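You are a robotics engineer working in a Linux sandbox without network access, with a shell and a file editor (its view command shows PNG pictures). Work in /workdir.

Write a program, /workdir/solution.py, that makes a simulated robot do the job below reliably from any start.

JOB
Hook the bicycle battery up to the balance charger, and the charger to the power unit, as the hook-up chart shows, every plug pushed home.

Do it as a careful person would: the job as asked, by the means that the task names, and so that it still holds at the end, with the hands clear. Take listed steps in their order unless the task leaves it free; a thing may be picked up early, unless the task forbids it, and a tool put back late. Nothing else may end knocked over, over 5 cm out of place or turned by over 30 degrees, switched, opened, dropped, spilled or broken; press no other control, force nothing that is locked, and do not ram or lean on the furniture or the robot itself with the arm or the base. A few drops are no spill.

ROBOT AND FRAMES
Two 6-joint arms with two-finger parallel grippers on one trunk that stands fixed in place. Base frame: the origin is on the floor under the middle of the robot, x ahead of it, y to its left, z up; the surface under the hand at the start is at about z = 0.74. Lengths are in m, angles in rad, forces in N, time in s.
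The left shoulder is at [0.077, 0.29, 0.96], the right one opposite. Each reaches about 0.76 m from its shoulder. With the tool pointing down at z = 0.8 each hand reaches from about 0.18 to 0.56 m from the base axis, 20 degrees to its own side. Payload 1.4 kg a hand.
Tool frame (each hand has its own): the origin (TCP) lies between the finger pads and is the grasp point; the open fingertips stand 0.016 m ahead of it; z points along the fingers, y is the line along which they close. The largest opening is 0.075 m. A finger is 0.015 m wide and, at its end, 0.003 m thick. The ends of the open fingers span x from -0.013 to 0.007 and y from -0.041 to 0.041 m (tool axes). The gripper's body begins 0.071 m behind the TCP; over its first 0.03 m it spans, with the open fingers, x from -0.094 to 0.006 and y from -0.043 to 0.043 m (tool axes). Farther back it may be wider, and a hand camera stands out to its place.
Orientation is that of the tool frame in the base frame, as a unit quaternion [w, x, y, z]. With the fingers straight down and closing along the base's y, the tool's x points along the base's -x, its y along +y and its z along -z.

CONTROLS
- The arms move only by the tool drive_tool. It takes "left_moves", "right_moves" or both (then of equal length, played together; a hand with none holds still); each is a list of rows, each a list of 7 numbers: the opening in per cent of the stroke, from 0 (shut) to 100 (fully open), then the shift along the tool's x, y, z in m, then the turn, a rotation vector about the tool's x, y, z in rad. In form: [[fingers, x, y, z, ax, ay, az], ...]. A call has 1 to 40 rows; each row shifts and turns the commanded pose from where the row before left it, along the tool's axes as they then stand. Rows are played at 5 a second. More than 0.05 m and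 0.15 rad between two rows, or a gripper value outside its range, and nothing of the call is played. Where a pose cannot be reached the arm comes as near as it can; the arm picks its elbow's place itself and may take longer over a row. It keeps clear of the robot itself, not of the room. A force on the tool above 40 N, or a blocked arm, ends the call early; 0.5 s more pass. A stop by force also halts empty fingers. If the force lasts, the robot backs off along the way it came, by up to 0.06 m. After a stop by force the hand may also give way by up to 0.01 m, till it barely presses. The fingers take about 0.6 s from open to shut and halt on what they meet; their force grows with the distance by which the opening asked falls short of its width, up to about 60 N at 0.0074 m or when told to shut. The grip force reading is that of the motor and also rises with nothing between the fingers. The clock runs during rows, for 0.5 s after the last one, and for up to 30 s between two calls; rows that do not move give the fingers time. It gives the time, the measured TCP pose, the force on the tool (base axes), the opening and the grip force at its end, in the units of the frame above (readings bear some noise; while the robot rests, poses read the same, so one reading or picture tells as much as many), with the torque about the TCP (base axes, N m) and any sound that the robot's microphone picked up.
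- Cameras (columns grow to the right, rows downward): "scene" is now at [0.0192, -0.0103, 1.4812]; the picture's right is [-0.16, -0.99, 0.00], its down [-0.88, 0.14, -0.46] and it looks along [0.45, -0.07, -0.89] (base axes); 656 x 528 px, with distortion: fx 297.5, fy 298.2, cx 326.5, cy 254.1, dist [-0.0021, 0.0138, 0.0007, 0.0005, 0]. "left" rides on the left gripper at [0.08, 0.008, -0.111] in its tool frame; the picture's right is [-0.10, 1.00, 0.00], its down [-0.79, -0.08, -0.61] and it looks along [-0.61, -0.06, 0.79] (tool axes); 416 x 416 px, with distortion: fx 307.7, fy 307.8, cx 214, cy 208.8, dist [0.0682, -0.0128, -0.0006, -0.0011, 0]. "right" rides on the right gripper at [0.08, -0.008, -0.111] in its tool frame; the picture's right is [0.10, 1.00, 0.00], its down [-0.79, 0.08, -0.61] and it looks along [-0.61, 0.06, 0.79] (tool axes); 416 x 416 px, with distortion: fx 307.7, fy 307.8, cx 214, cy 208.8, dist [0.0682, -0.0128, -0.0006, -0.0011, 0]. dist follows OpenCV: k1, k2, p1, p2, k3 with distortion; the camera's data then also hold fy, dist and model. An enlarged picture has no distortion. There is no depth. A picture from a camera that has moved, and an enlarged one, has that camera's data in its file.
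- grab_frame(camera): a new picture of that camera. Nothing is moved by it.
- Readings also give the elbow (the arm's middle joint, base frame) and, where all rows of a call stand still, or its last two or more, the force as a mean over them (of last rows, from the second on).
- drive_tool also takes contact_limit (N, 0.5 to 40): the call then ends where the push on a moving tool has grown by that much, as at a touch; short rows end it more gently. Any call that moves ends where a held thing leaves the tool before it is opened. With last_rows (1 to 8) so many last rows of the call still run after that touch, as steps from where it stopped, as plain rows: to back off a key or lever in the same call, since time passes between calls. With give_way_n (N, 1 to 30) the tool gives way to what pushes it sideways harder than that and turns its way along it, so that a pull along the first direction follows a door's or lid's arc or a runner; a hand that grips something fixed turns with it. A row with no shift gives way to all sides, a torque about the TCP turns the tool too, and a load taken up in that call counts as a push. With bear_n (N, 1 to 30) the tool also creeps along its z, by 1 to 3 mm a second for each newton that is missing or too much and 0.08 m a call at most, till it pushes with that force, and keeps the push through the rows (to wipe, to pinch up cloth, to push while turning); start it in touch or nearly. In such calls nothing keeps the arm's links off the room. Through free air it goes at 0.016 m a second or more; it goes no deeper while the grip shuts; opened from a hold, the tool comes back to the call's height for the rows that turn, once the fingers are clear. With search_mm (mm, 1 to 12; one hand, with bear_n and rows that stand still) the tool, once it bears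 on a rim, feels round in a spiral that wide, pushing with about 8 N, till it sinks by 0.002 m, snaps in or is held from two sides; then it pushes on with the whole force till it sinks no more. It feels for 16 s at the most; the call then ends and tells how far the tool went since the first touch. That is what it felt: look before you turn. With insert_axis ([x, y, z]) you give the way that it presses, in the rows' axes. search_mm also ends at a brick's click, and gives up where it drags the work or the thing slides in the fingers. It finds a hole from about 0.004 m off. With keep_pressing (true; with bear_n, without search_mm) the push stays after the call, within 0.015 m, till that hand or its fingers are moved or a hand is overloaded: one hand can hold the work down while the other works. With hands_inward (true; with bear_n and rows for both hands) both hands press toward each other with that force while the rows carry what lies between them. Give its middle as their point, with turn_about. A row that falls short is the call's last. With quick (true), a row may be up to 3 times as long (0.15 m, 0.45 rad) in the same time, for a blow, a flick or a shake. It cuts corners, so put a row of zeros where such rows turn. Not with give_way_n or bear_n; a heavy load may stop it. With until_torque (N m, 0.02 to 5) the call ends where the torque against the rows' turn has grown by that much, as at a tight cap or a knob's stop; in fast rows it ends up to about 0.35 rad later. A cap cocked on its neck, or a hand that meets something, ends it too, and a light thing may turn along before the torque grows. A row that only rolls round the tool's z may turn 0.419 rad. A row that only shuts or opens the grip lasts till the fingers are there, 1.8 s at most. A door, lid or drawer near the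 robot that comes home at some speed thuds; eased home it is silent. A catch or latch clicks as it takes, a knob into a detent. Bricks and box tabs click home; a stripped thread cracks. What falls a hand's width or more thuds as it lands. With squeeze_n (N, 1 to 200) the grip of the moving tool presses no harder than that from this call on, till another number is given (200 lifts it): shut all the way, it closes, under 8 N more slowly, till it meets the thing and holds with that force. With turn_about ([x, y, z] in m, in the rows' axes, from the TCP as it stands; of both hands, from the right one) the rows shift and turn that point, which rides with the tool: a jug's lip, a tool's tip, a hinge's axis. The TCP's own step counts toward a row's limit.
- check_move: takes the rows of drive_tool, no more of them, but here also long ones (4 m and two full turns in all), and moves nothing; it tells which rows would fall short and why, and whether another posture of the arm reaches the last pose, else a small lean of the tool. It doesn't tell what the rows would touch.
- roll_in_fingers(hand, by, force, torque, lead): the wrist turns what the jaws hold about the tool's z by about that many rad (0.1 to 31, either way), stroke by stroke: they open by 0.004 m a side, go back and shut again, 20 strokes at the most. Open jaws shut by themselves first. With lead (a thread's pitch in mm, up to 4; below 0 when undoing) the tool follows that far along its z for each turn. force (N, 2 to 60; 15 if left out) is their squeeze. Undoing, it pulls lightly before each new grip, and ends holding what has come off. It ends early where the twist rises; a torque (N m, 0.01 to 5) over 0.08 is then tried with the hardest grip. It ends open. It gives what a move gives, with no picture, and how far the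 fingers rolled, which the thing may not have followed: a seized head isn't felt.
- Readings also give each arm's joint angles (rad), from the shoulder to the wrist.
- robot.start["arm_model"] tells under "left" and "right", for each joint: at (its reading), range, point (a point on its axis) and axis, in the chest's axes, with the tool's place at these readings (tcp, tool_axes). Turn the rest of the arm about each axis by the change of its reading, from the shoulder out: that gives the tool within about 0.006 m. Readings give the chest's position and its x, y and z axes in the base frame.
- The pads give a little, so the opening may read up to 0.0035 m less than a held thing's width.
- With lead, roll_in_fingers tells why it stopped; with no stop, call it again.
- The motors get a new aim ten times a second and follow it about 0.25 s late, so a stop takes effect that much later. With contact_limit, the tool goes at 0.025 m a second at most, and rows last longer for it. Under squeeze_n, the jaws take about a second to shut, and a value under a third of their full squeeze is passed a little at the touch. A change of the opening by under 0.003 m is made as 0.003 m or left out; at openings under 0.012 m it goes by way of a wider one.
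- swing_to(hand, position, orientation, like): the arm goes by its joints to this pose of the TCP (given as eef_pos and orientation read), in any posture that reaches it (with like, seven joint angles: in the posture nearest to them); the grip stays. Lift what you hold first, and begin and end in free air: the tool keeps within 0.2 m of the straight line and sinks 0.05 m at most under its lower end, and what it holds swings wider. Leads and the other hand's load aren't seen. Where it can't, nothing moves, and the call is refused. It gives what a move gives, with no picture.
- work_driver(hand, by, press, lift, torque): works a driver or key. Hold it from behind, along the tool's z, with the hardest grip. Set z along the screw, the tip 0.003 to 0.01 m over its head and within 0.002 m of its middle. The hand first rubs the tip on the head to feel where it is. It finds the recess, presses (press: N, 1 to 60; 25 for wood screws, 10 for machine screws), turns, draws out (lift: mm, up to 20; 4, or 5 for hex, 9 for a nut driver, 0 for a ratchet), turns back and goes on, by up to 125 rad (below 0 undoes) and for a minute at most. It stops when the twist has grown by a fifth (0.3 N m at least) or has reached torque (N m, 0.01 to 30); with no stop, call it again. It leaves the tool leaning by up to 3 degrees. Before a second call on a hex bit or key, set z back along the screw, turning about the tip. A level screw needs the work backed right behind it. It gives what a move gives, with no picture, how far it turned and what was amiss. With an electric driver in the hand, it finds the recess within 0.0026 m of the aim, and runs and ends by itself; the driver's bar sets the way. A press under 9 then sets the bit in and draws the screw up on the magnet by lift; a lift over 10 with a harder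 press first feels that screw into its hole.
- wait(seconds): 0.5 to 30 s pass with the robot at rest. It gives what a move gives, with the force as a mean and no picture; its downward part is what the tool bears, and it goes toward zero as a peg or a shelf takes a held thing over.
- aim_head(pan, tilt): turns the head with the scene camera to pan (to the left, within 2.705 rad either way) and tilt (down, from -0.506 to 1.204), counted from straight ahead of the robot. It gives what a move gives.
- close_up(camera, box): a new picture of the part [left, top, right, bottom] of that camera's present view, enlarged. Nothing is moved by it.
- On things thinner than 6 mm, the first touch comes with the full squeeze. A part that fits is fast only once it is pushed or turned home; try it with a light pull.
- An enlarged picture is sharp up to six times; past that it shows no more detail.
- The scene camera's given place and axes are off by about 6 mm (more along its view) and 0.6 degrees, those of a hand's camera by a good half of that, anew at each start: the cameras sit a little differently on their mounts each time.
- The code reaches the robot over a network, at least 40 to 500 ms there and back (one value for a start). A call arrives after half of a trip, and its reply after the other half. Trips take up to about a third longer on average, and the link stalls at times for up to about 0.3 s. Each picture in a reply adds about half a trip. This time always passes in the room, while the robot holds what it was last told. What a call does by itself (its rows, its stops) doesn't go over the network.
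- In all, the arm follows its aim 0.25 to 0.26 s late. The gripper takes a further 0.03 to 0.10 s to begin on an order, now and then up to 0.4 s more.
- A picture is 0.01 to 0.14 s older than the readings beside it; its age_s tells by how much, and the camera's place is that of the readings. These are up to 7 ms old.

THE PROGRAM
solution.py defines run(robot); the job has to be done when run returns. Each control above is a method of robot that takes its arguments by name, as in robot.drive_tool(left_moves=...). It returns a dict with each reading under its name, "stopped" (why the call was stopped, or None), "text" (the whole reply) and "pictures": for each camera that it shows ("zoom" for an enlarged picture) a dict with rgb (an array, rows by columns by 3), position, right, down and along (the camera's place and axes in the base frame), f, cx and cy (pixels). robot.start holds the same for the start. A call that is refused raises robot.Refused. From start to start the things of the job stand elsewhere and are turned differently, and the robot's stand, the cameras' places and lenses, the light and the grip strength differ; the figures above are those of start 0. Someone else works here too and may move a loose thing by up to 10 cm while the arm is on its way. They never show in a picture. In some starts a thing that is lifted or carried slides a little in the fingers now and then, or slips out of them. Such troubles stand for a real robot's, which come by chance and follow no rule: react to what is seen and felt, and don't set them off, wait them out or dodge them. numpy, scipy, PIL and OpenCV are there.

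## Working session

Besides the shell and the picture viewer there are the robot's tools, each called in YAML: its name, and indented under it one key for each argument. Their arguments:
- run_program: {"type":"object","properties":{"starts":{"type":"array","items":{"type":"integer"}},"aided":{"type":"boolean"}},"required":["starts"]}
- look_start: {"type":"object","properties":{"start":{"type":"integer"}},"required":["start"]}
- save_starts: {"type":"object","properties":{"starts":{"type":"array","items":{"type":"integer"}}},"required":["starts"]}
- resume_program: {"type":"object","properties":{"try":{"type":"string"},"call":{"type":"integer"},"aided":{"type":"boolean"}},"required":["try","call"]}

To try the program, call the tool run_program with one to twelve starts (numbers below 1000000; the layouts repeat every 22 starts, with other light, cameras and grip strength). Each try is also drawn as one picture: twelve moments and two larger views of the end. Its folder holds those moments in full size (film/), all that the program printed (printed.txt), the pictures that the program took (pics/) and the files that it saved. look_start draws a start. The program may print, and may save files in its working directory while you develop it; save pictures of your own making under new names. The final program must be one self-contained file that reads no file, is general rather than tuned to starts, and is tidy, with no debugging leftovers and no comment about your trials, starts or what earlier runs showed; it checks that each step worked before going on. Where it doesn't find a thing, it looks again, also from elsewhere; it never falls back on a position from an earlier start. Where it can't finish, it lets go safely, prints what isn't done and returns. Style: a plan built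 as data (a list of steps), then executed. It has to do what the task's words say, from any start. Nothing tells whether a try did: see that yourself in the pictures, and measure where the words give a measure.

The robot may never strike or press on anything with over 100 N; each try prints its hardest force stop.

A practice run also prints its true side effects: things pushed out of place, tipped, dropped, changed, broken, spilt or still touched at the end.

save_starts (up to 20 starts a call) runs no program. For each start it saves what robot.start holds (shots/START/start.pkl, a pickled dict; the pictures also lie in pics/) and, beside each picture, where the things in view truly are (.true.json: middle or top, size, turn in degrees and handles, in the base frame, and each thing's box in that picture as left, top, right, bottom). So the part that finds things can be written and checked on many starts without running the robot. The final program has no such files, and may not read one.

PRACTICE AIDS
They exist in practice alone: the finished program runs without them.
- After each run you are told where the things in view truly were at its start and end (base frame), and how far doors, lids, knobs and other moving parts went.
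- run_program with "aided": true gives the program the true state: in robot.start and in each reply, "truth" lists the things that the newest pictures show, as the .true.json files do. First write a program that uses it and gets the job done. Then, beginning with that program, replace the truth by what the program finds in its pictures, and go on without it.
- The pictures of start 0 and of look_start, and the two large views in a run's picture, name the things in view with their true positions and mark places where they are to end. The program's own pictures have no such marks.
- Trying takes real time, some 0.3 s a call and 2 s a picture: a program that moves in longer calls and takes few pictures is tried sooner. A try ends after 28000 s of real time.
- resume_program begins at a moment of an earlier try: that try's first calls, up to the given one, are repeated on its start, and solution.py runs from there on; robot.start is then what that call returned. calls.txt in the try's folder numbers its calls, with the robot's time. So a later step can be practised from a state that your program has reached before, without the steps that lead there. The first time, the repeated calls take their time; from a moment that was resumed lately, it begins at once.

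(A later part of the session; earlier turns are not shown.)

```bash
cd /workdir; cat src/g_job.py
```

```text
# ---------------------------------------------------------------- the job

BATTERY_SIDE = [("battery", "yellow"), ("charger", "yellow"), ("battery", "white"), ("charger", "white")]
POWER_SIDE = [("charger", "black"), ("power unit", "black"), ("charger", "red"), ("power unit", "red")]
HEAD_AIMS = [(0.05, 1.0), (0.3, 0.9), (-0.2, 1.1)]
ATTEMPTS = 3            # at each step of the plan
MOVES = 12              # of plugs, in one attempt at connecting leads


def distance(A, B):
    return np.linalg.norm((A - B)[:2, 3])


def lack(space, wanted):
    return max(0.0, 1 - space / wanted)


class Job:
    def __init__(self, robot):
        self.robot, self.head = robot, Camera(robot, "scene")
        self.hands = {side: Hand(robot, side) for side in PARKING}
        self.head_aim, self.head_place, self.seen = None, None, None
        self.tries, self.pushed_home = collections.Counter(), set()

    def raise_arm(self, side):
        hand = self.hands[side]
        hand.move(hand_pose((*hand.tool[:2, 3], PARKING[side][2, 3]), 0, 15 * DEG), PARKING[side])

    def look(self, wanted=()):
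        """Surveys the bench with both hands parked; looks from elsewhere where something is missing."""
        for hand in self.hands.values():
            hand.park()
        for aim, least in zip(HEAD_AIMS, (0.62, 0.55, 0.45)):
            if aim != self.head_aim:
                self.robot.aim_head(pan=aim[0], tilt=aim[1])
                self.head_aim = aim
                self.head_place = camera_pose(self.robot.grab_frame(camera="scene")["pictures"]["scene"])
                self.head.balance(self.head.view(self.head_place, (0.4, 0.05, BENCH), 0.15))
            views = [self.head.view(self.head_place, (0.44, y, BENCH), radius)
                     for y, radius in ((0.04, 0.65), (0.3, 0.25), (-0.22, 0.25), (0.04, 0.24))]
            try:
                self.seen = Survey(views, least, self.seen)
            except Trouble:
                if aim == HEAD_AIMS[-1]:
                    raise
                continue
            if all(key in self.seen.plugs for key in wanted):
                return

    def calibrate(self, side):
        """Finds where this hand's camera sits, then, from the charger, how its joints read."""
        hand, charger = self.hands[side], DEVICES["charger"]
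        device, socket = self.seen.devices["charger"], charger.sockets["red" if side == "left" else "white"]
        hand.opening, mounts = 50 * MM, []
        for x, y in ((-0.13, 0), (-0.13, 0.03), (-0.15, -0.03)):
            hand.move(device @ socket @ hand_pose((x, y, 0.07), 0, 10 * DEG))
            mounts.append(hand.find_mount())
            if mounts[-1][0] > 0.85:
                break
        share, mount = max(mounts, key=first)
        if share < 0.6:
            raise Trouble("the fingertips are not to be seen")
        hand.mount = mount
        hand.move(device @ socket @ hand_pose((-0.08, 0, 0.06), 0, 32 * DEG))
        hand.correct(device @ inverse(hand.find_device(charger.shape, device, socket, 0.15)) @ hand.tool)
        DBG.p("offsets", hand.offsets / DEG)  #dbg
        hand.park()

    def free_places(self, key):
        """Poses on the bench where a plug could be laid clear of the leads, now and later; the best first."""
        seen, plug, T = self.seen, PLUGS[key[1]], self.seen.plugs[key]
        others = [colour for colour in PLUGS if colour != key[1]]
        later = np.vstack([bow(*map(seen.home, seen.ends(colour))) for colour in others]
                          + [seen.lead_after(other, seen.home(other)) for other in seen.loose if other[1] in others])
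        now, toll = seen.other_leads(key[1]), 20 if seen.touching(key) else 0
        middle = seen.devices["charger"][1, 3]
        side, may_stray = np.sign(seen.socket(key)[1, 3] - middle), seen.is_twisted(key)

        def cost(place):
            span = np.linalg.norm(np.subtract(*seen.lead_after(key, place)[[0, -1]]))
            return (4 * lack(room(now, plug, place), 22 * MM) + 2 * lack(room(later, plug, place), 22 * MM)
                    + 2 * len(seen.buried_by(key, place)) + 20 * abs(span - np.clip(span, 0.07, 0.22))
                    + toll * max(distance(T, place) - 40 * MM, 0) + 2 * distance(T, place)
                    + 2 * distance(place, seen.home(key)) + 6 * len(seen.twisted_by(key, place))
                    + (0.1 if may_stray else 1) * lack(side * (place[1, 3] - middle), 15 * MM))

        front = min(seen.socket(end)[0, 3] for colour in PLUGS for end in seen.ends(colour))
        return sorted((flat(front - back * MM, T[1, 3] + aside * MM, PLUG_HEIGHT, 0)
                       for back in range(60, 140, 15) for aside in range(-150, 151, 10)), key=cost)

    def choose_grip(self, key, to_socket):
        """The best hand and grasp for a plug, the room for the fingers, and where it is to be laid, if anywhere."""
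        seen, plug, T, home = self.seen, PLUGS[key[1]], self.seen.plugs[key], self.seen.home(key)
        ways = [(0, tilt, 0, home) for tilt in (30, 35, 25, 38, 20) if to_socket]
        if key in seen.loose:
            ways += [(0.4 + 0.2 * rank + share, tilt, shift * MM, place @ pose(turn=(0, 0, share * yaw_of(T))))
                     for rank, place in enumerate(self.free_places(key)[:2])
                     for tilt in (30, 38, 15, 0) for shift in (0, 6, 12) for share in (0, 0.5)]
        options = []
        for (extra, tilt, shift, goal), hand in itertools.product(ways, self.hands.values()):
            kind = (key, hand.side, shift, goal is home)
            space = room(seen.other_leads(key[1]), plug, T, (shift - 12 * MM, shift + 7 * MM))
            stretch = max(np.linalg.norm(end[:2, 3] - hand.model["point"][0, :2]) for end in (T, goal))
            cost = extra + 0.3 * lack(space, 10 * MM) + abs(tilt - 31) / 150 + stretch + 0.15 * self.tries[kind]
            options.append((cost, kind, hand, grasp_pose(tilt * DEG, shift), space, goal))
        for cost, kind, hand, grasp, space, goal in sorted(options, key=first):
            if (min(seen.clearance(end @ grasp, plug.width + 10 * MM) for end in (T, goal)) > 4 * MM
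                    and hand.reaches(raised(T @ grasp, 45 * MM), pose((-16 * MM, 0, -5 * MM)) @ T @ grasp, goal @ grasp)):
                self.tries[kind] += 1
                DBG.p("CHOICE", kind, "tilt", np.arcsin(grasp[0, 2]) / DEG, "cost", cost, "space", space * 1e3, T[:2, 3] * 1e3, yaw_of(T) / DEG, "->", goal[:2, 3] * 1e3)  #dbg
                return hand, grasp, space, None if goal is home else goal
        raise Trouble(f"no hand can get at the {plug.colour} plug")

    def shift_plug(self, key, to_socket):
        """Takes the plug that is meant for a socket into it, or to a free place."""
        seen, plug = self.seen, PLUGS[key[1]]
        self.tries[key, to_socket] += 1
        hand, grasp, space, place = self.choose_grip(key, to_socket)
        insertion = Insertion(hand, seen.shape_of(key[0]), seen.devices[key[0]], DEVICES[key[0]].sockets[key[1]])
        if key in seen.loose:
            self.pushed_home.discard(key)
            hand.take(plug, seen.plugs[key], grasp, np.clip(space - 5 * MM, 3 * MM, 6 * MM))
            if place is not None:
                hand.lay(place, seen.is_twisted(key))
                return
            home = self.plug_in(key, insertion)
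        else:
            insertion.take_hold(plug, min(seen.depths[key], plug.nose), grasp)
            home = insertion.push_home(PUSHES[:4] if key in self.pushed_home else PUSHES)
        if home:
            self.pushed_home.add(key)
        hand.let_go()

    def plug_in(self, key, insertion):
        """Takes a plug from the bench into its socket. Tells whether it went home."""
        hand = insertion.hand
        hand.carry(insertion.show_place() @ hand.held)
        insertion.look(130 * MM)
        for rise in (0, 0, 1.2 * MM, -1.2 * MM):
            insertion.inspect()
            tool = self.seen.home(key) @ inverse(hand.held)
            DBG.p("clearance", self.seen.clearance(tool, hand.plug.width) * 1e3)  #dbg
            if self.seen.clearance(tool, hand.plug.width) < 0 or -tool[2, 2] < np.cos(46 * DEG):
                raise Trouble(f"the {key[1]} plug sits askew in the fingers")
            if insertion.enter(rise) and insertion.push_home(PUSHES):
                return True
            DBG.p("MISSED")  #dbg
            if not insertion.back_off():
                return False
        raise Trouble(f"the {key[1]} plug does not go in")

    def in_the_way(self, key):
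        """The plugs to be laid aside before this one goes to its socket; it may be one of them itself."""
        seen, touching = self.seen, self.seen.touching(key)
        handles = [other for other, T in seen.loose.items() if other[1] in touching and not seen.touching(other)
                   and distance(T, seen.plugs[key]) < 0.09 and not self.tries[other, False]]
        handles.sort(key=lambda other: distance(seen.plugs[other], seen.plugs[key]))
        itself = [key] if touching and not self.tries[key, False] else []
        crossed = [seen.end_towards(colour, key[1]) for colour in seen.twisted_by(key, seen.home(key))]
        return handles + itself + [other for other in crossed + seen.buried_by(key, seen.home(key))
                                   if other in seen.loose and self.tries[other, False] < 3]

    def next_move(self, keys):
        """A plug, and whether it goes to its socket. Twists are undone first; then, of these plugs,
        the one with least in its way has its turn."""
        def effort(key):
            return (len(self.in_the_way(key)) + len(self.seen.touching(key)) + 0.3 * self.tries[key, True]
                    + distance(self.seen.plugs[key], self.seen.home(key)))

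        DBG.p("efforts", [(k[0][0] + k[1][0], round(float(effort(k)), 2)) for k in keys])  #dbg
        for key in filter(self.seen.is_twisted, self.seen.loose):
            if self.tries[key, True] + self.tries[key, False] < 4:
                return key, key in keys and not self.in_the_way(key)
        if not keys:
            raise Trouble("a plug is not to be seen")
        key = min(keys, key=effort)
        in_the_way = self.in_the_way(key)
        return (in_the_way[0], False) if in_the_way else (key, True)

    def undone(self, sockets):
        """Those of these sockets whose plug has not been both pushed home and seen to be so."""
        return [key for key in sockets if not (key in self.pushed_home and self.seen.is_home(key))]

    def connect(self, sockets):
        """Moves plug after plug till the head's camera shows one home in each of these sockets."""
        for _ in range(MOVES):
            keys = self.undone(sockets)
            if not keys:
                return
            if not self.attempt(self.shift_plug, *self.next_move([key for key in keys if key in self.seen.plugs])):
                self.release()
            self.look(sockets)
        if self.undone(sockets):
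            raise Trouble("not every plug is home yet")

    def release(self):
        """Opens the fingers; a plug that is not in a socket is laid down first."""
        for hand in self.hands.values():
            hand.sag = np.zeros(7)
            if hand.plug and hand.gap > 5 * MM and not hand.lodged:
                T = hand.tool @ hand.held
                front = min(device[0, 3] for device in self.seen.devices.values())
                self.attempt(hand.lay, flat(min(T[0, 3], front - 60 * MM), T[1, 3], PLUG_HEIGHT, yaw_of(T)))
            if hand.opening == 0:
                self.attempt(hand.let_go)

    def attempt(self, action, *arguments):
        try:
            action(*arguments)
        except (Trouble, self.robot.Refused) as trouble:
            print(f"{action.__name__}: {trouble}")
            DBG.p("TROUBLE", action.__name__, trouble)  #dbg
            return False
        return True

    def execute(self, plan):
        """Takes the steps in turn, each till it has worked; gives up at one that doesn't."""
        for step in plan:
            DBG.p("STEP", step[0].__name__, *step[1:])  #dbg
            for _ in range(ATTEMPTS):
                if self.attempt(*step):
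                    break
                self.release()
                self.attempt(self.look)
            else:
                return


def run(robot):
    job = Job(robot)
    plan = [
        (job.raise_arm, "left"),
        (job.raise_arm, "right"),
        (job.look,),
        (job.calibrate, "left"),
        (job.calibrate, "right"),
        (job.look, BATTERY_SIDE),
        (job.connect, BATTERY_SIDE),
        (job.connect, BATTERY_SIDE + POWER_SIDE[:1]),       # the plug next to the battery's leads
        (job.connect, BATTERY_SIDE + POWER_SIDE),
    ]
    job.execute(plan)
    undone = [f"{colour} lead to the {name}" for name, colour in job.undone(BATTERY_SIDE + POWER_SIDE)]
    print("Not done: " + ", ".join(undone) if undone else "All eight plugs are home.")
```

```bash
cd /workdir; cat src/c_vision.py src/d_arm.py
```

```text
# ---------------------------------------------------------------- vision

BENCH_GREY = 120


def camera_pose(picture):
    return pose(picture["position"], turn_of(np.column_stack([picture[k] for k in ("right", "down", "along")])))


class View:
    """A picture without distortion, its camera's pose, and the pixels known to be covered."""

    def __init__(self, rgb, focal, centre, camera):
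        self.rgb = cv2.GaussianBlur(rgb.astype(np.float32), (0, 0), 0.7)
        self.focal, self.centre, self.camera = focal, np.array(centre, float), camera
        self.covered = np.zeros(rgb.shape[:2], np.uint8)
        self.maps = {}

    def project(self, points):
        local = apply(inverse(self.camera), points)
        return self.centre + self.focal * local[..., :2] / np.maximum(local[..., 2:], 0.01)

    def cover(self, shape, T, margin=1.0 * MM):
        """Marks the pixels that this shape takes up."""
        self.maps = {}
        for _, points in shape:
            points = apply(T, points)
            hull = cv2.convexHull(self.project(points).round().astype(np.int32))
            width = 2 * margin * self.focal / np.linalg.norm(points.mean(0) - self.camera[:3, 3])
            cv2.fillConvexPoly(self.covered, hull, 1)
            cv2.polylines(self.covered, [hull], True, 1, int(width) + 1)

    def shows(self, pixels):
        u, v = pixels.round().astype(int).T
        rows, columns = self.covered.shape
        inside = (u > 2) & (v > 2) & (u < columns - 3) & (v < rows - 3)
        return inside & (self.covered[v.clip(0, rows - 1), u.clip(0, columns - 1)] == 0)

    def colours_at(self, pixels):
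        u, v = pixels.round().astype(int).clip(0, np.array(self.rgb.shape[1::-1]) - 1).T
        return self.rgb[v, u]

    def outline(self, shape, T, spacing):
        """Samples along the shape's outline: points in its frame, pixels, outward normals, tints."""
        hulls = []
        for _, points in shape:
            pixels = self.project(apply(T, points))
            order = cv2.convexHull(pixels.astype(np.float32), returnPoints=False)[:, 0]
            sides = np.roll(pixels[order], -1, 0) - pixels[order]
            lengths = np.linalg.norm(sides, axis=1) + 1e-9
            hulls.append((points[order], pixels[order], sides[:, ::-1] * (1, -1) / lengths[:, None], lengths))
        samples = []
        for i, (tint, _) in enumerate(shape):
            if tint is None:
                continue
            corners, _, normals, lengths = hulls[i]
            ends = np.cumsum(lengths)
            count = int(np.clip(ends[-1] / spacing, 8, 160))
            way = (np.arange(count) + 0.5) * ends[-1] / count
            side = np.searchsorted(ends, way)
            rest = ((ends[side] - way) / lengths[side])[:, None]
            points = rest * corners[side] + (1 - rest) * np.roll(corners, -1, 0)[side]
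            pixels = self.project(apply(T, points))
            free = np.ones(count, bool)
            for j, (other, _) in enumerate(shape):
                if j > i or (j < i and other == tint):
                    free &= ((pixels[:, None] - hulls[j][1]) * hulls[j][2]).sum(2).max(1) > 1.0
            samples.append((points[free], pixels[free], normals[side][free], np.full(free.sum(), tint, object)))
        return [np.concatenate(column) for column in zip(*samples)]

    def edge_maps(self, tint, cell):
        """For 16 directions, how clearly an edge of this tint passes near each cell of the picture."""
        if (tint, cell) not in self.maps:
            small = cv2.resize(self.rgb, None, fx=1 / cell, fy=1 / cell, interpolation=cv2.INTER_AREA)
            value = small @ np.float32(TINTS[tint])
            light = cv2.blur(small.mean(2), (3, 3)) + 10
            slope = [cv2.Sobel(value, -1, *d, scale=-0.25) / light for d in ((1, 0), (0, 1))]
            size = np.hypot(*slope) + 1e-6
            covered = cv2.resize(self.covered, small.shape[1::-1], interpolation=cv2.INTER_NEAREST) > 0
            maps = []
            for angle in np.arange(16) * np.pi / 8:
                agreement = np.maximum(slope[0] * np.cos(angle) + slope[1] * np.sin(angle), 0) / size
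                clear = (size ** 2 / (size ** 2 + 0.18 ** 2) * agreement ** 4).astype(np.float32)
                clear[covered] = 0.25
                maps.append(0.7 * cv2.dilate(clear, np.ones((3, 3))) + 0.3 * clear)
            self.maps[tint, cell] = maps
        return self.maps[tint, cell]

    def search(self, shape, guesses, reach, cell):
        """Slides each guessed pose across the view by up to reach. Gives (score, pose), best first."""
        found = []
        for T in guesses:
            metres = cell * apply(inverse(self.camera), T[:3, 3])[2] / self.focal
            r = int(np.clip(reach / metres, 1, 90))
            _, pixels, normals, tints = self.outline(shape, T, 2 * cell)
            directions = np.round(np.arctan2(normals[:, 1], normals[:, 0]) * 8 / np.pi).astype(int) % 16
            score = np.zeros((2 * r + 1, 2 * r + 1), np.float32)
            for (u, v), direction, tint in zip((pixels // cell).astype(int) - r, directions, tints):
                part = self.edge_maps(tint, cell)[direction][max(v, 0):max(v + 2 * r + 1, 0),
                                                             max(u, 0):max(u + 2 * r + 1, 0)]
                score[max(-v, 0):, max(-u, 0):][:part.shape[0], :part.shape[1]] += part - 0.25
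            v, u = np.unravel_index(score.argmax(), score.shape)
            shift = self.camera[:3, :2] @ (u - r, v - r) * metres
            found.append((score[v, u] / len(pixels) + 0.25, pose(shift) @ T))
        return sorted(found, key=lambda item: -item[0])

    def edges_near(self, pixels, normals, tints, window):
        """Distance along each normal to the likeliest edge of its tint, and that edge's clearness."""
        steps = np.arange(-int(2 * window) - 3, int(2 * window) + 4)
        along = normals[:, ::-1] * (1, -1)
        colours = 0
        for aside in (-1.5, 0, 1.5):
            grid = ((pixels + aside * along)[:, None] + steps[:, None] * normals[:, None]).astype(np.float32)
            colours = colours + cv2.remap(self.rgb, grid, None, cv2.INTER_LINEAR,
                                          borderMode=cv2.BORDER_REPLICATE) / 3
        value = (colours * np.array([TINTS[t] for t in tints])[:, None]).sum(2)
        drop = value[:, :-2] - value[:, 2:]
        drop = np.maximum(drop, -0.6 * drop * (tints == "white")[:, None])      # white may lie in shadow
        before, here, after = drop[:, :-2], drop[:, 1:-1], drop[:, 2:]
        contrast = np.maximum(here, 0) / (colours.mean(2)[:, 2:-2] + 10)
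        clear = contrast ** 2 / (contrast ** 2 + 0.15 ** 2) * (here >= before) * (here > after)
        best = np.arange(len(pixels)), (clear * np.exp(-0.5 * (steps[2:-2] / window) ** 2)).argmax(1)
        bend = np.minimum(before[best] - 2 * here[best] + after[best], -1e-6)
        return steps[2:-2][best[1]] + np.clip(0.5 * (before[best] - after[best]) / bend, -0.5, 0.5), clear[best]

    def fit(self, shape, T, prior, sigma, windows=(6, 4, 3, 2, 1.5, 1.5)):
        """Lays the outline on the picture's edges. Gives the share of it that fits, and the pose."""
        share = 0.0
        for window in windows:
            samples = self.outline(shape, T, 3)
            points, pixels, normals, tints = [column[self.shows(samples[1])] for column in samples]
            if len(points) < 12:
                return 0.0, T
            distance, clear = self.edges_near(pixels, normals, tints, window)
            edges = pixels + distance[:, None] * normals

            def misses(trial):
                return ((self.project(apply(trial, points)) - edges) * normals).sum(1)

            slopes = np.column_stack([(misses(T @ pose(d[:3], d[3:])) - misses(T)) / 1e-5
                                      for d in np.eye(6) * 1e-5])
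            for _ in range(4):
                miss = misses(T)
                weighted = slopes.T * (clear ** 2 / (1 + (miss / (0.6 * window)) ** 2) ** 2)
                step = -np.linalg.solve(weighted @ slopes + np.diag(sigma ** -2.0),
                                        weighted @ miss - offset(T, prior) / sigma ** 2)
                T = T @ pose(step[:3], step[3:])
            share = np.mean((abs(misses(T)) < 1.3) & (clear > 0.25))
        return share, T

    def likeness(self, shape, T):
        """From 0 to 1, how well the picture has this shape's outline at this pose."""
        _, pixels, normals, tints = self.outline(shape, T, 2)
        distance, clear = self.edges_near(pixels, normals, tints, 1.5)
        return np.mean((abs(distance) < 1.3) * np.minimum(2 * clear, 1) * self.shows(pixels))

    def colouring(self, plug, T):
        """From 0 to 1, how well the picture has this plug's colour at this pose."""
        return np.sqrt(np.mean(has_colour(self.colours_at(self.project(apply(T, plug.core))), plug.colour)))


def has_colour(rgb, colour):
    """Whether pixels have the colour of this lead."""
    r, g, b = np.moveaxis(rgb / BENCH_GREY, -1, 0)
    plain = rgb.max(-1) < 1.5 * rgb.min(-1)
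    return {"red": r > 1.8 * g, "yellow": (g > 1.6 * b) & (r > g),
            "white": plain & (g > 0.8), "black": plain & (g < 0.7)}[colour]


class Camera:
    """Takes enlarged pictures, with their colours balanced on the grey of the bench."""

    def __init__(self, robot, name):
        self.robot, self.name, self.lens = robot, name, robot.start["pictures"][name]
        self.gains = np.ones(3)

    def view(self, place, point, radius):
        """What lies around a point, seen by the camera at this place."""
        x, y, z = apply(inverse(place), point)
        size = np.array(self.lens["rgb"].shape[1::-1])
        half = size * min(self.lens["f"] * radius / z / size[0], 0.5)
        middle = np.clip(np.array([x, y]) * self.lens["f"] / z + (self.lens["cx"], self.lens["cy"]), half, size - half)
        box = np.r_[middle - half, middle + half].round().astype(int).tolist()
        picture = self.robot.close_up(camera=self.name, box=box)["pictures"]["zoom"]
        return View(picture["rgb"] * self.gains, picture["f"], (picture["cx"], picture["cy"]), place)

    def balance(self, view):
        self.gains *= BENCH_GREY / np.median(view.rgb[view.covered == 0], axis=0)


# ---------------------------------------------------------------- arms

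STIFFNESS = np.array([80, 80, np.inf, 80, 10, 10, 10])      # of the joints, N m / rad
STICKING = np.array([3, 15, 0, 6, 6, 8, 5]) * 1e-3          # lead that a joint needs to keep moving, rad
CREEP = np.array([3, 1.2, 1, 3, 5, 1.5, 1.5]) * 1e-3        # way over which that lead builds up, rad
MOST_GIVE = 0.5                                             # of a joint under load, rad
STROKE = 75 * MM


class Arm:
    """Moves one arm, making up for the offsets, friction and softness of its joints."""

    def __init__(self, robot, side):
        self.robot, self.side = robot, side
        self.model = {key: np.array(value, float) for key, value in robot.start["arm_model"][side].items()}
        self.chest = np.array(robot.start["chest position"])
        self.offsets, self.sag = np.zeros(7), np.zeros(7)
        self.read(robot.start)
        self.aim, self.opening = self.joints, self.gap

    def kinematics(self, joints):
        """The tool's pose and its Jacobian."""
        T, axes, points = pose(self.chest), [], []
        for axis, point, angle in zip(self.model["axis"], self.model["point"], joints - self.model["at"]):
            axes.append(T[:3, :3] @ axis)
            points.append(apply(T, point))
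            T = T @ pose(point, axis * angle) @ pose(-point)
        T = T @ pose(self.model["tcp"], turn_of(self.model["tool_axes"].T))
        return T, np.vstack([np.cross(axes, T[:3, 3] - points).T, np.transpose(axes)])

    def joints_for(self, target):
        """Joint angles that come nearest to this pose, and how far they miss it."""
        joints, weights = self.joints, np.array([1, 1, 1, 0.3, 0.3, 0.3])
        for _ in range(40):
            T, J = self.kinematics(joints)
            miss = weights * np.r_[(target - T)[:3, 3], turn_of(target @ inverse(T))]
            if np.linalg.norm(miss) < 1e-5:
                break
            J = J * weights[:, None]
            step = J.T @ np.linalg.solve(J @ J.T + 1e-4 * np.eye(6), miss)
            joints = np.clip(joints + step / max(1, abs(step).max() / 0.3), *self.model["range"].T + self.offsets)
        return joints, np.linalg.norm(miss)

    def read(self, reply):
        self.reply, self.gap = reply, reply[self.side + "_finger_gap"]
        joints = np.array(reply[self.side + "_joint angles"])
        T, J = self.kinematics(joints)
        self.joints = joints + np.linalg.pinv(J[:3]) @ (reply[self.side + "_eef_pos"] - T[:3, 3]) + self.offsets
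        self.tool = self.kinematics(self.joints)[0]

    def correct(self, tool):
        """Takes note of where the tool is seen to be."""
        change = self.joints_for(tool)[0] - self.joints
        self.offsets, self.aim = self.offsets + change, self.aim + change
        self.read(self.reply)

    def rows(self, aims):
        path = [self.kinematics(aim - self.offsets)[0] for aim in [self.aim, *aims]]
        fingers = float(np.clip(100 * self.opening / STROKE, 0, 100))
        return {self.side + "_moves": [[fingers] + offset(a, b).tolist() for a, b in zip(path, path[1:])]}

    def reaches(self, *targets):
        """Whether the arm gets to all these poses, short of being stretched out or meeting the robot."""
        goals, misses = zip(*map(self.joints_for, targets))
        if max(misses) > 1 * MM or min(goal[3] for goal in goals) < 0.6:
            return False
        text = self.robot.check_move(**self.rows(goals))["text"]
        DBG.p("check", text)  #dbg
        return "every row is in reach" in text

    def drive(self, aims):
        """Plays one row for each set of joint angles."""
        for start in range(0, len(aims), 40):
            part = aims[start:start + 40]
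            self.read(self.robot.drive_tool(**self.rows(part)))
            self.aim = part[-1]
            DBG.drive(self, self.aim, len(part))  #dbg
            if self.reply["stopped"] or "out of reach" in self.reply["text"]:
                self.aim = self.joints
            if self.reply["stopped"]:
                raise Trouble(self.reply["stopped"])

    def ramp(self, *aims, pace=0.045):
        """Leads the joints' aim evenly through new ones."""
        rows = []
        for start, end in zip((self.aim,) + aims, aims):
            rows += list(np.linspace(start, end, int(abs(end - start).max() / pace) + 2)[1:])
        self.drive(rows + rows[-1:])

    def lead_for(self, change):
        """How far the aim has to run ahead of each joint for it to make this change."""
        return self.sag + STICKING * np.tanh(change / CREEP)

    def move(self, *targets, speed=0.15):
        """Goes through free air along straight lines."""
        goals = [self.joints]
        for start, end in zip((self.tool,) + targets, targets):
            way = offset(start, end)
            count = int(max(np.linalg.norm(way[:3]), 0.3 * np.linalg.norm(way[3:])) / (0.2 * speed)) + 1
            for part in np.linspace(0, way, count + 1)[1:]:
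                goal, miss = self.joints_for(start @ pose(part[:3], part[3:]))
                goals.append(goal)
            if miss > 10 * MM:
                raise Trouble(f"the {self.side} arm does not reach that far")
        aims = [goal + self.lead_for(goal - before) for before, goal in zip(goals, goals[1:])]
        self.drive([(self.aim + aims[0]) / 2, *aims, aims[-1]])
        self.aim = self.joints + np.clip(self.aim - self.joints, -STICKING - 0.012, STICKING + 0.012)
        if np.linalg.norm((self.tool - targets[-1])[:3, 3]) > 25 * MM:
            raise Trouble(f"the {self.side} arm did not get there")

    def settle(self, target, tolerance, tries):
        """Creeps to a pose close by."""
        goal = self.joints_for(target)[0]
        for _ in range(tries):
            if np.linalg.norm(offset(self.tool, target) * (1, 1, 1, 0.03, 0.03, 0.03)) < tolerance:
                break
            change = goal - self.joints
            self.ramp(goal + self.lead_for(change))
            rest = goal - self.joints
            self.sag = np.clip(self.sag + np.where(rest * change > 0, 0.6, 0.25) * rest, -0.03, 0.03)
            DBG.p("   settle", (self.tool - target)[:3, 3] * 1e3)  #dbg

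    def advance(self, target):
        """Goes on a short way in about the same direction, so that the joints keep their lead."""
        self.ramp(self.aim + self.joints_for(target)[0] - self.joints)

    def bearing(self, target, line, force, lead=None):
        """The aim with which the tool bears on something at this pose, along the line's x axis."""
        goal = self.joints_for(target)[0]
        lead = self.lead_for(goal - self.joints) if lead is None else lead
        J = self.kinematics(goal)[1]
        give = J.T @ np.r_[line[:3, 0], np.cross((line - target)[:3, 3], line[:3, 0])] / STIFFNESS
        return goal + lead + give * min(force, MOST_GIVE / abs(give).max())

    def press(self, target, line, force, lead=None, pace=0.005):
        self.ramp(self.bearing(target, line, force, lead), pace=pace)

    def grip(self, opening):
        self.opening = opening
        self.drive([self.aim] * 2)
```

```bash
cd /workdir; cat src/e_hand.py; cat t4.py zs.py rs.py sv.py nt.sh; cat dbg_head.py dbg_tail.py
```

```text
# ---------------------------------------------------------------- hands

PARKING = {"left": hand_pose((0.22, 0.43, 1.03), 0, 20 * DEG), "right": hand_pose((0.26, -0.32, 1.03), 0, 20 * DEG)}
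NEAR_TRUNK = 0.36
DOWNWARD = pose(turn=(0, np.pi / 2, 0))
PUSHES = ((8, 0), (14, 0), (20, 0), (20, 2), (22, 3), (22, 3), (22, 4))     # force in N, rocking in degrees


class Hand(Arm):
    """An arm with its camera and the plug that it holds."""

    def __init__(self, robot, side):
        super().__init__(robot, side)
        self.camera = Camera(robot, side)
        self.mount = inverse(self.tool) @ camera_pose(self.camera.lens)
        self.plug, self.held, self.lodged = None, None, False

    def view(self, T, radius, hide_fingers=True):
        view = self.camera.view(self.tool @ self.mount, T[:3, 3], radius)
        if hide_fingers:
            view.cover(hand_shape(self.plug.width if self.plug else self.gap), self.tool, 0.5 * MM)
        return view

    def find_mount(self):
        """Where the camera sits on the hand, from where it sees the fingertips, and how sure that is."""
        view, shape = self.view(self.tool @ pose(FINGERTIP), self.gap / 2 + 18 * MM, False), hand_shape(self.gap)
        guesses = [pose(view.camera[:3, 2] * depth * MM) @ self.tool for depth in range(-12, 13, 2)]
        share, T = max([view.fit(shape, T, self.tool, spread(5, 0.3))
                        for _, T in view.search(shape, guesses, 12 * MM, 2)[:3]], key=first)
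        DBG.p("fingers", share, offset(self.tool, T)[:3] * 1e3); DBG.show(view, [(shape, T)], "fingers %.2f" % share)  #dbg
        view.cover(shape, T)
        self.camera.balance(view)
        return share, inverse(T) @ view.camera

    def find_device(self, shape, expected, socket, radius):
        """The pose of a device as this hand sees it."""
        view = self.view(expected @ socket, radius)
        if self.plug:
            view.cover(self.plug.shape, self.tool @ self.held)
        fits = [view.fit(shape, expected, expected, spread(10, 0.5))]
        if fits[0][0] < 0.85:
            guesses = [view.camera @ pose((0, 0, depth * MM), (0, 0, roll * DEG)) @ inverse(view.camera)
                       @ expected @ pose(turn=(0, pitch * DEG, 0))
                       for depth in (-12, 0, 12) for roll in (-6, -3, 0, 3, 6) for pitch in (-4, 0, 4)]
            fits += [view.fit(shape, T, expected, spread(15, (2, 1, 2)), (10, 8, 6, 4, 3, 2, 1.5, 1.5))
                     for _, T in view.search(shape, guesses, radius / 3, 4)[:3]]
        share, T = max(fits, key=first)
        DBG.p("device", share, offset(expected @ socket, T @ socket) / spread(1, 1)); DBG.show(view, [(shape, T)], "device %.2f" % share)  #dbg
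        if share < 0.45:
            raise Trouble("the device is not where it was seen")
        return T

    def find_plug(self, plug, expected, reach):
        """The pose of a plug that is to be gripped."""
        view = self.view(expected, 25 * MM + reach)
        guesses = [pose(view.camera[:3, 2] * depth * reach) @ expected @ pose(turn=(0, 0, yaw * DEG))
                   for depth in (-0.5, 0, 0.5) for yaw in (-10, -5, 0, 5, 10)]
        fits = [view.fit(plug.shape, T, expected, spread((10, 10, 2), (0.5, 0.5, 5)))[1]
                for _, T in view.search(plug.shape, guesses, reach, 4)[:3]]
        score, T = max([(view.likeness(plug.shape, T) * (0.6 + 0.4 * view.colouring(plug, T)), T) for T in fits],
                       key=first)
        DBG.p("plug", score, offset(expected, T) / spread(1, 1)); DBG.show(view, [(plug.shape, T)], "plug %.2f" % score)  #dbg
        if score < 0.3:
            raise Trouble(f"the {plug.colour} plug is not where it was seen")
        return T

    def find_held(self):
        """Measures how the plug sits between the fingers, and follows it if it has slid."""
        shape, expected = self.plug.silhouette, self.tool @ self.held
        view = self.view(expected, 30 * MM)
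        guesses = [expected @ pose((x * MM, 0, 0), (0, pitch * DEG, 0)) for pitch in range(-24, 25, 4) for x in (-5, 0, 5)]
        slid_share, slid = max([view.fit(shape, guess, expected, spread((1, 0.5, 1), (0.3, 5, 0.3)))
                                for _, guess in view.search(shape, guesses, 10 * MM, 3)[:3]], key=first)
        share, T = max([view.fit(shape, guess, expected, spread((2, 0.5, 0.05), (0.3, 3, 0.3)))
                        for guess in [slid] + [expected @ pose((x * MM, 0, 0)) for x in (-3, 0, 3)]], key=first)
        DBG.p("held", share, offset(expected, T) / spread(1, 1), "slid", slid_share, offset(expected, slid) / spread(1, 1), self.gap * 1e3)  #dbg
        if slid_share > share + 0.12:
            share, T = slid_share, slid
            DBG.p("SLID")  #dbg
        DBG.show(view, [(shape, T)], "held %.2f" % share)  #dbg
        if share < 0.3 or not self.grips(self.plug):
            raise Trouble(f"the {self.plug.colour} plug has slipped")
        self.held = inverse(self.tool) @ T

    def grips(self, plug):
        return -2.5 * MM < self.gap - plug.width < 0.3 * MM

    def close_on(self, plug, held):
        self.grip(0)
        DBG.p("gap", self.gap * 1e3)  #dbg
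        if not self.grips(plug):
            raise Trouble(f"the fingers have not closed on the {plug.colour} plug alone")
        self.plug, self.held = plug, held

    def take(self, plug, T, grasp, margin):
        """Comes down on a plug that lies on the bench, looking on the way, and lifts it."""
        self.opening = plug.width + 2 * margin
        self.move(raised(T @ grasp, 70 * MM), raised(T @ grasp, 32 * MM))
        T = self.find_plug(plug, T, 25 * MM)
        for leeway in (5 * MM, 7 * MM, 10 * MM):
            self.move(raised(T @ grasp, 16 * MM), speed=0.04)
            self.settle(raised(T @ grasp, 15 * MM), 1.5 * MM, 2)
            T = self.find_plug(plug, T, 8 * MM)
            self.move(raised(T @ grasp, 2 * MM), speed=0.03)
            self.press(raised(T @ grasp, -3 * MM), T @ DOWNWARD, 2)
            T = self.find_plug(plug, T, 6 * MM)
            miss = offset(T, self.tool @ inverse(grasp))
            DBG.p("grasp miss", miss / spread(1, 1))  #dbg
            if abs(miss[0]) < leeway and abs(miss[1]) < margin and miss[2] < 5 * MM:
                break
        else:
            raise Trouble(f"the fingers do not get round the {plug.colour} plug")
        self.close_on(plug, inverse(pose((miss[0], 0, 0)) @ grasp))
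        self.move(raised(self.tool, 15 * MM), speed=0.05)

    def carry(self, T):
        """Takes the plug over the other leads, and well in front of the devices, to this pose."""
        here = self.tool @ self.held
        tops = [raised(place, BENCH + 45 * MM - place[2, 3]) for place in (here, T)]
        back = pose((min(T[0, 3] - here[0, 3], 0), 0, 0)) @ tops[0]
        self.move(*[place @ inverse(self.held) for place in (tops[0], back, tops[1], T)], speed=0.08)

    def lay(self, T, over=False):
        """Lays the plug on the bench; on a short way it stays low, unless it has to go over a lead."""
        if over or np.linalg.norm((self.tool @ self.held - T)[:2, 3]) > 50 * MM:
            self.carry(raised(T, 6 * MM))
        else:
            self.move(raised(T, 6 * MM) @ inverse(self.held), speed=0.04)
        self.press(raised(T, -3 * MM) @ inverse(self.held), T @ DOWNWARD, 1.5)
        self.let_go()

    def let_go(self):
        self.ramp(self.joints + self.sag)
        self.plug, self.lodged = None, False
        self.grip(self.gap + 9 * MM)

    def park(self):
        """Goes up and out of the head camera's way."""
        if abs(offset(self.tool, PARKING[self.side])[:3]).max() > 20 * MM:
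            if self.tool[2, 3] < BENCH + 0.1:
                back = np.clip(self.tool[0, 3] - NEAR_TRUNK, 0, 8 * MM)
                self.move(pose((-back, 0, 40 * MM)) @ self.tool, speed=0.06)
            self.move(raised(self.tool, max(BENCH + 0.13 - self.tool[2, 3], 0)), PARKING[self.side], speed=0.18)


class Insertion:
    """Guides the plug in a hand into a socket by the hand's camera."""

    def __init__(self, hand, shape, device, socket):
        self.hand, self.shape, self.device, self.socket = hand, shape, device, socket
        self.mouth, self.lead = device @ socket, None

    def look(self, radius=85 * MM):
        """Finds the device anew; notes how deep a held plug's tip is and how far off the socket's axis."""
        hand = self.hand
        self.device = hand.find_device(self.shape, self.device, self.socket, radius)
        self.mouth = self.device @ self.socket
        if hand.plug:
            self.depth, *self.aside = offset(self.mouth, hand.tool @ hand.held @ hand.plug.tip)[:3]
            hand.lodged = self.depth > 2 * MM
            DBG.p("   tip", offset(self.mouth, hand.tool @ hand.held @ hand.plug.tip) / spread(1, 1))  #dbg

    def tool_at(self, depth, rise=0.0, aside=0.0):
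        return self.mouth @ pose((0, aside, rise)) @ self.hand.plug.at_depth(depth) @ inverse(self.hand.held)

    def show_place(self):
        """The tool's pose at which the camera sees the plug against the plain face beside the socket."""
        plug = self.hand.plug
        spot = np.array([0, 27 if plug.colour in ("black", "white") else -27, 16 if plug.round else 8]) * MM
        camera = offset(self.hand.held @ plug.tip, self.hand.mount)[:3]
        x, y, z = spot - camera * 30 * MM / camera[0]
        return self.tool_at(x, z, y)

    def inspect(self):
        """Measures how the plug sits in the fingers."""
        self.hand.move(self.show_place(), speed=0.05)
        self.hand.settle(self.show_place(), 2.5 * MM, 3)
        self.hand.find_held()

    def enter(self, rise):
        """Steers the tip into the socket in short steps. Tells whether it stayed on the axis."""
        self.hand.move(self.tool_at(-34 * MM, rise), self.tool_at(-22 * MM, rise), speed=0.04)
        self.hand.advance(self.tool_at(-16 * MM, rise))
        for depth in (-11, -7, -4, -1.5, 2):
            self.look()
            if depth > -11 and np.hypot(*self.aside) > 6 * MM:
                raise Trouble(f"something is in the way of the {self.hand.plug.colour} plug")
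            if depth < 0:
                self.lead = self.hand.aim - self.hand.joints
            self.hand.advance(self.tool_at(depth * MM, 0.75 * rise + 0.25 * self.aside[1], 0.25 * self.aside[0]))
        self.hand.press(self.tool_at(5 * MM, rise), self.mouth, 3, lead=self.lead, pace=0.02)
        self.look()
        DBG.p("ENTERED")  #dbg
        return np.hypot(*self.aside) < 3 * MM

    def take_hold(self, plug, depth, grasp):
        """Grips a plug that sits so deep in the socket."""
        hand, grasp_in_socket = self.hand, plug.at_depth(depth) @ grasp
        hand.opening = plug.width + 12 * MM
        hand.move(*[pose((-15 * MM, 0, height * MM)) @ self.mouth @ grasp_in_socket for height in (70, 35)])
        for height in (16, 4, 0):
            self.look(130 * MM)
            hand.move(raised(self.mouth @ grasp_in_socket, height * MM), speed=0.03)
            hand.settle(raised(self.mouth @ grasp_in_socket, height * MM), 1 * MM, 2)
        hand.close_on(plug, inverse(grasp))
        self.look()
        hand.held = inverse(hand.tool) @ self.mouth @ plug.at_depth(depth)

    def stroke(self, force, rocking):
        """Pushes once, rocking the plug about its tip while it bears the whole force."""
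        hand, home = self.hand, self.tool_at(self.hand.plug.nose)
        tip = hand.held @ hand.plug.tip
        rocked = [home @ tip @ pose(turn=rocking * DEG * np.array([0, np.sin(angle), np.cos(angle)])) @ inverse(tip)
                  for angle in np.arange(6) * np.pi / 3]
        aims = [hand.bearing(T, self.mouth, force, self.lead) for T in ([home, *rocked, home] if rocking else [home])]
        try:
            hand.ramp(*aims, hand.bearing(home, self.mouth, 3, self.lead))
        except Trouble:     # while the plug is held, a stop only ends the stroke
            self.lead = np.zeros(7)
            if not hand.grips(hand.plug):
                raise
        DBG.p("PUSH", force, rocking)  #dbg

    def push_home(self, pushes):
        """Pushes in strokes of growing force till the plug snaps in. Tells whether it is home."""
        nose = self.hand.plug.nose
        for force, rocking in pushes:
            for _ in range(5):
                before = self.mouth
                self.stroke(force, rocking)
                if "snap" in self.hand.reply["text"]:
                    self.hand.lodged = True
                    return True
                self.look()
                least = min(nose - (6.5 if rocking else 9.5) * MM, 5 * MM)
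                if np.hypot(*self.aside) > 3 * MM or self.depth < least:
                    return False
                device_slid = np.linalg.norm(offset(before, self.mouth) / spread(10, 5)) > 1
                if not device_slid:
                    break
        return self.depth > nose - 2 * MM

    def back_off(self):
        """Draws the tip back, unless it is too deep in for that. Tells whether it came free."""
        if self.depth > 6 * MM:
            return False
        self.hand.press(self.tool_at(self.depth), self.mouth, 0, pace=0.02)
        self.hand.move(self.tool_at(-10 * MM), speed=0.04)
        self.look()
        if self.depth > 0:
            return False
        self.hand.move(self.tool_at(-30 * MM, 5 * MM), speed=0.04)
        return True
"""python3 t4.py run[:call,call] ...  offline survey with crossings; caches to /tmp/sv"""
import lib,os
from lib import *
import time
os.makedirs('/tmp/sv',exist_ok=True);ims=[]
def get(run,n,views,S):
    f=f'/tmp/sv/{run}_{n}.pkl'
    if os.path.exists(f):
        d=pickle.load(open(f,'rb'));S=Survey.__new__(Survey);S.view=plan_view(views);S.devices,S.depths,S.plugs=d
        for name,T in S.devices.items(): S.view.cover(S.shape_of(name),T)
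        S.view.covered[:max(int(S.view.project(apply(S.devices["charger"],(0.11,0,0)))[1]),0)]=1
        S.marks=S.mark_leads();S.loose={k:T for k,T in S.plugs.items() if k not in S.depths}
        for k,T in S.loose.items(): S.view.cover(PLUGS[k[1]].shape,T,2*MM)
        S.leads={c:S.find_lead(c) for c in PLUGS}
        S.courses={c:S.trace(c) for c in PLUGS if set(S.ends(c))<=set(S.plugs)}
        S.tops={p:S.find_tops(*p) for p in itertools.permutations(S.courses,2)}
        return S
    S=Survey(views,.55,S);pickle.dump((S.devices,S.depths,S.plugs),open(f,'wb'));return S
def tops(S): return ','.join(a[0]+b[0]+':'+''.join(c[0] for c in t) for (a,b),t in S.tops.items() if t and list(PLUGS).index(a)>list(PLUGS).index(b))+''.join('*'+k[0][0].upper()+k[1][0] for k in S.loose if S.is_twisted(k))+('?' if len(S.courses)<4 else '')
def draw(S,txt):
    im=np.clip(S.view.rgb*1.2,0,255).astype(np.uint8)
    for c in S.courses.values(): cv2.polylines(im,[S.view.project(c).round().astype(np.int32)],False,(0,255,0),1)
    u,v=S.view.project(S.devices['charger'][:3,3]).astype(int);im=im[v-20:v+430,max(u-520,0):u+480].copy();cv2.putText(im,txt,(5,440),0,1.1,(0,255,255),2);return im
if __name__=='__main__':
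  for arg in sys.argv[1:]:
    run,_,calls=arg.partition(':');run=run.replace('_','_start');S=None;o=[]
    for i,(n,views) in enumerate(surveys(run)):
        if calls=='f' and i: break
        if calls and calls!='f' and str(n) not in calls.split(','): continue
        try: S=get(run,n,views,S)
        except Trouble as t: print(run,n,t);continue
        o.append(f'{n}[{tops(S)}]');ims.append(draw(S,f'{run[9:]} {n} {tops(S)}'))
    print(run,*o,flush=True)
  mont(ims[:24],3,w=660)
"""zoom in surveys: python3 zs.py run:call:x:y:r ... (mm)"""
from lib import *
ims=[];c=4;w=480
for a in sys.argv[1:]:
    if a[:2]=='-c': c=int(a[2:]);continue
    if a[:2]=='-w': w=int(a[2:]);continue
    r,n,x,y,rad=a.split(':')
    for k,V in surveys(r.replace('_','_start')):
        if k>=int(n): break
    pv=plan_view(V);u,v=pv.project((float(x)*MM,float(y)*MM,BENCH)).astype(int);R=int(float(rad)*MM/GRAIN)
    im=cv2.resize(np.clip(pv.rgb[v-R:v+R,u-R:u+R]*1.25,0,255).astype(np.uint8),(w,w),interpolation=cv2.INTER_CUBIC)
    cv2.putText(im,f'{r} {k}',(3,16),0,.55,(0,255,0),1);ims.append(im)
mont(ims,c)
"""python3 rs.py 016 [-v]  one-line summaries of runs"""
import sys,glob,re
for d in sorted([d for a in sys.argv[1:] if a[0]!='-' for d in glob.glob(f'runs/{a}*')],key=lambda d:int(d.split('start')[1])):
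    L=open(d+'/notes.txt').read().split('\n')[:-1];o=[]
    for l in L:
        n=l[1:].split()[0]
        if 'CHOICE' in l:
            m=re.search(r"\(\('(.).*?', '(.).*?'\), '(.).*?', (\S+), (\w+)\)",l);o.append(f"\n   {n}:"*('-v' in sys.argv) or f" {n}:");o.append(m[1].upper()+m[2]+('' if m[5]=='True' else '~'))
        elif 'PUSH' in l: last=''.join(l.split()[-2:]); o.append('+'+last if o[-1]=='!' and last!='200' else '')
        elif 'snap' in l: o.append('!')
        elif 'TROUBLE' in l: o.append(f'<{n} '+l.split(None,4)[4][:48]+'>')
        elif 'TEXT' in l: o.append(f'[{n} '+re.sub(r"stopped in row \d+ .*?: |None |['\[\]]",'',l.split('TEXT ')[1])[:28]+']')
        elif 'MISSED' in l: o.append('x')
        elif 'SLID' in l: o.append('s')
    print(d[5:],L[-1].split(']')[0]+']',open(d+'/printed.txt').read().strip().split('\n')[-1][:150]);print('  '+''.join(o))
"""python3 sv.py run:regex:from:to[:step] ... [-cN] [-wN]"""
import re
from dev import *
ims=[];c=4;w=480
for a in sys.argv[1:]:
    if a[:2]=='-c': c=int(a[2:]);continue
    if a[:2]=='-w': w=int(a[2:]);continue
    r,x,lo,hi,*st=a.split(':');L=pickle.load(open(f'runs/{r.replace("_","_start")}/log.pkl','rb'))
    for e in [e for e in L if e[0]=='img' and re.search(x,e[2]) and int(lo)<=e[1]<=int(hi)][::int(st[0]) if st else 1]:
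        im=cv2.imdecode(e[3],1)[:,:,::-1].copy()
        if 'survey' in e[2]: im=im[270:840,270:1420].copy();cv2.putText(im,f'{r} {e[1]}',(5,560),0,1.2,(255,255,0),2)
        ims.append(im)
import os;os.system('rm -f v/a.png');print(len(ims));mont(ims[:36],c,w=w)
#!/bin/bash
# nt.sh 016_6 from to [exclude-regex]
awk -F'[][ ]' -v a=$2 -v b=$3 '$2>=a && $2<=b' /workdir/runs/${1/_/_start}/notes.txt | grep -v -E "${4:-settle|device|loose|socket|fits|survey|check|clearance}" | sed -E 's/ +/ /g; s/([0-9]\.[0-9])[0-9] /\1 /g' | cut -c1-150
import pickle as _pk, numpy as _np, time as _time
_np.set_printoptions(precision=2,suppress=True,linewidth=220)
class _DBG:
    def __init__(s): s.log=[];s.lines=[];s.t=0;s.n=0;s.k=0
    def p(s,*a): s.lines.append('[%d %.0f] '%(s.n,s.t)+' '.join(('%.2f'%x if isinstance(x,(float,_np.floating)) else str(x)) for x in a))
    def drive(s,arm,aim,n):
        r=arm.reply;s.t=r['time_s']
        s.log.append(('drive',arm.side,aim,arm.tool,arm.joints,n,{k:v for k,v in r.items() if k not in('pictures',)}))
        extra=[l for l in r['text'].split('\n') if not l.startswith(('time_s','left_','right_','chest','head pan','left joints','right joints','stops so far','stopped in'))]
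        if extra or r['stopped']: s.p('   TEXT',r['stopped'],extra)
    def rec(s,*a): s.log.append(a)
    def show(s,v,items,txt='',curves=()):
        g=135/_np.percentile(v.rgb,80);im=_np.clip(v.rgb*g,0,255).astype(_np.uint8)
        im[v.covered>0]=(im[v.covered>0]*.8+(0,0,30)).astype(_np.uint8)
        for (shape,T),col in zip(items,[(0,255,0),(255,0,255),(0,255,255)]*9):
            _,px,n,t=v.outline(shape,T,4)
            for u,w in px.round().astype(int):
                if 0<=u<im.shape[1] and 0<=w<im.shape[0]: im[w,u]=col
        for c,col in zip(curves,[(255,255,0),(0,255,255),(255,0,0),(0,0,255)]*9):
            for p in v.project(c).round().astype(int): cv2.circle(im,tuple(map(int,p)),2,col,-1)
        cv2.putText(im,'%d %s'%(s.n,txt),(3,14),0,.45,(255,255,0),1)
        s.log.append(('img',s.n,txt,cv2.imencode('.jpg',im[:,:,::-1],[1,92])[1]))
    def wrap(s,robot):
        class W:
            def __getattr__(w,k):
                f=getattr(robot,k)
                if k in('start','Refused'): return f
                def g(**a):
                    s.n+=1;r=f(**a)
                    if k in('close_up','grab_frame'):
                        s.truth=r.get('truth');s.log.append(('pic',s.n,a,{c:{x:y for x,y in p.items() if x!='rgb'} for c,p in r['pictures'].items()},s.truth))
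                    return r
                return g
        return W()
    def save(s):
        _pk.dump(s.log,open('log.pkl','wb'));open('notes.txt','w').write('\n'.join(s.lines)+'\n')
DBG=_DBG()
_run=run
def run(robot):
    try: _run(DBG.wrap(robot))
    finally: DBG.save()
```

```bash
cd /workdir; time python3 t4.py 016_4:9 016_0:9,158 020_31:27 020_32:9,27
```

```text
016_start4 9[yb:y*Cy]
016_start0 9[*Cr] 158[br:rb,wy:w*Cr]
020_start31 27[wy:wy*By*Cw]
020_start32 9[] 27[wy:y]
real	0m8.165s
user	0m8.232s
sys	0m0.228s
```

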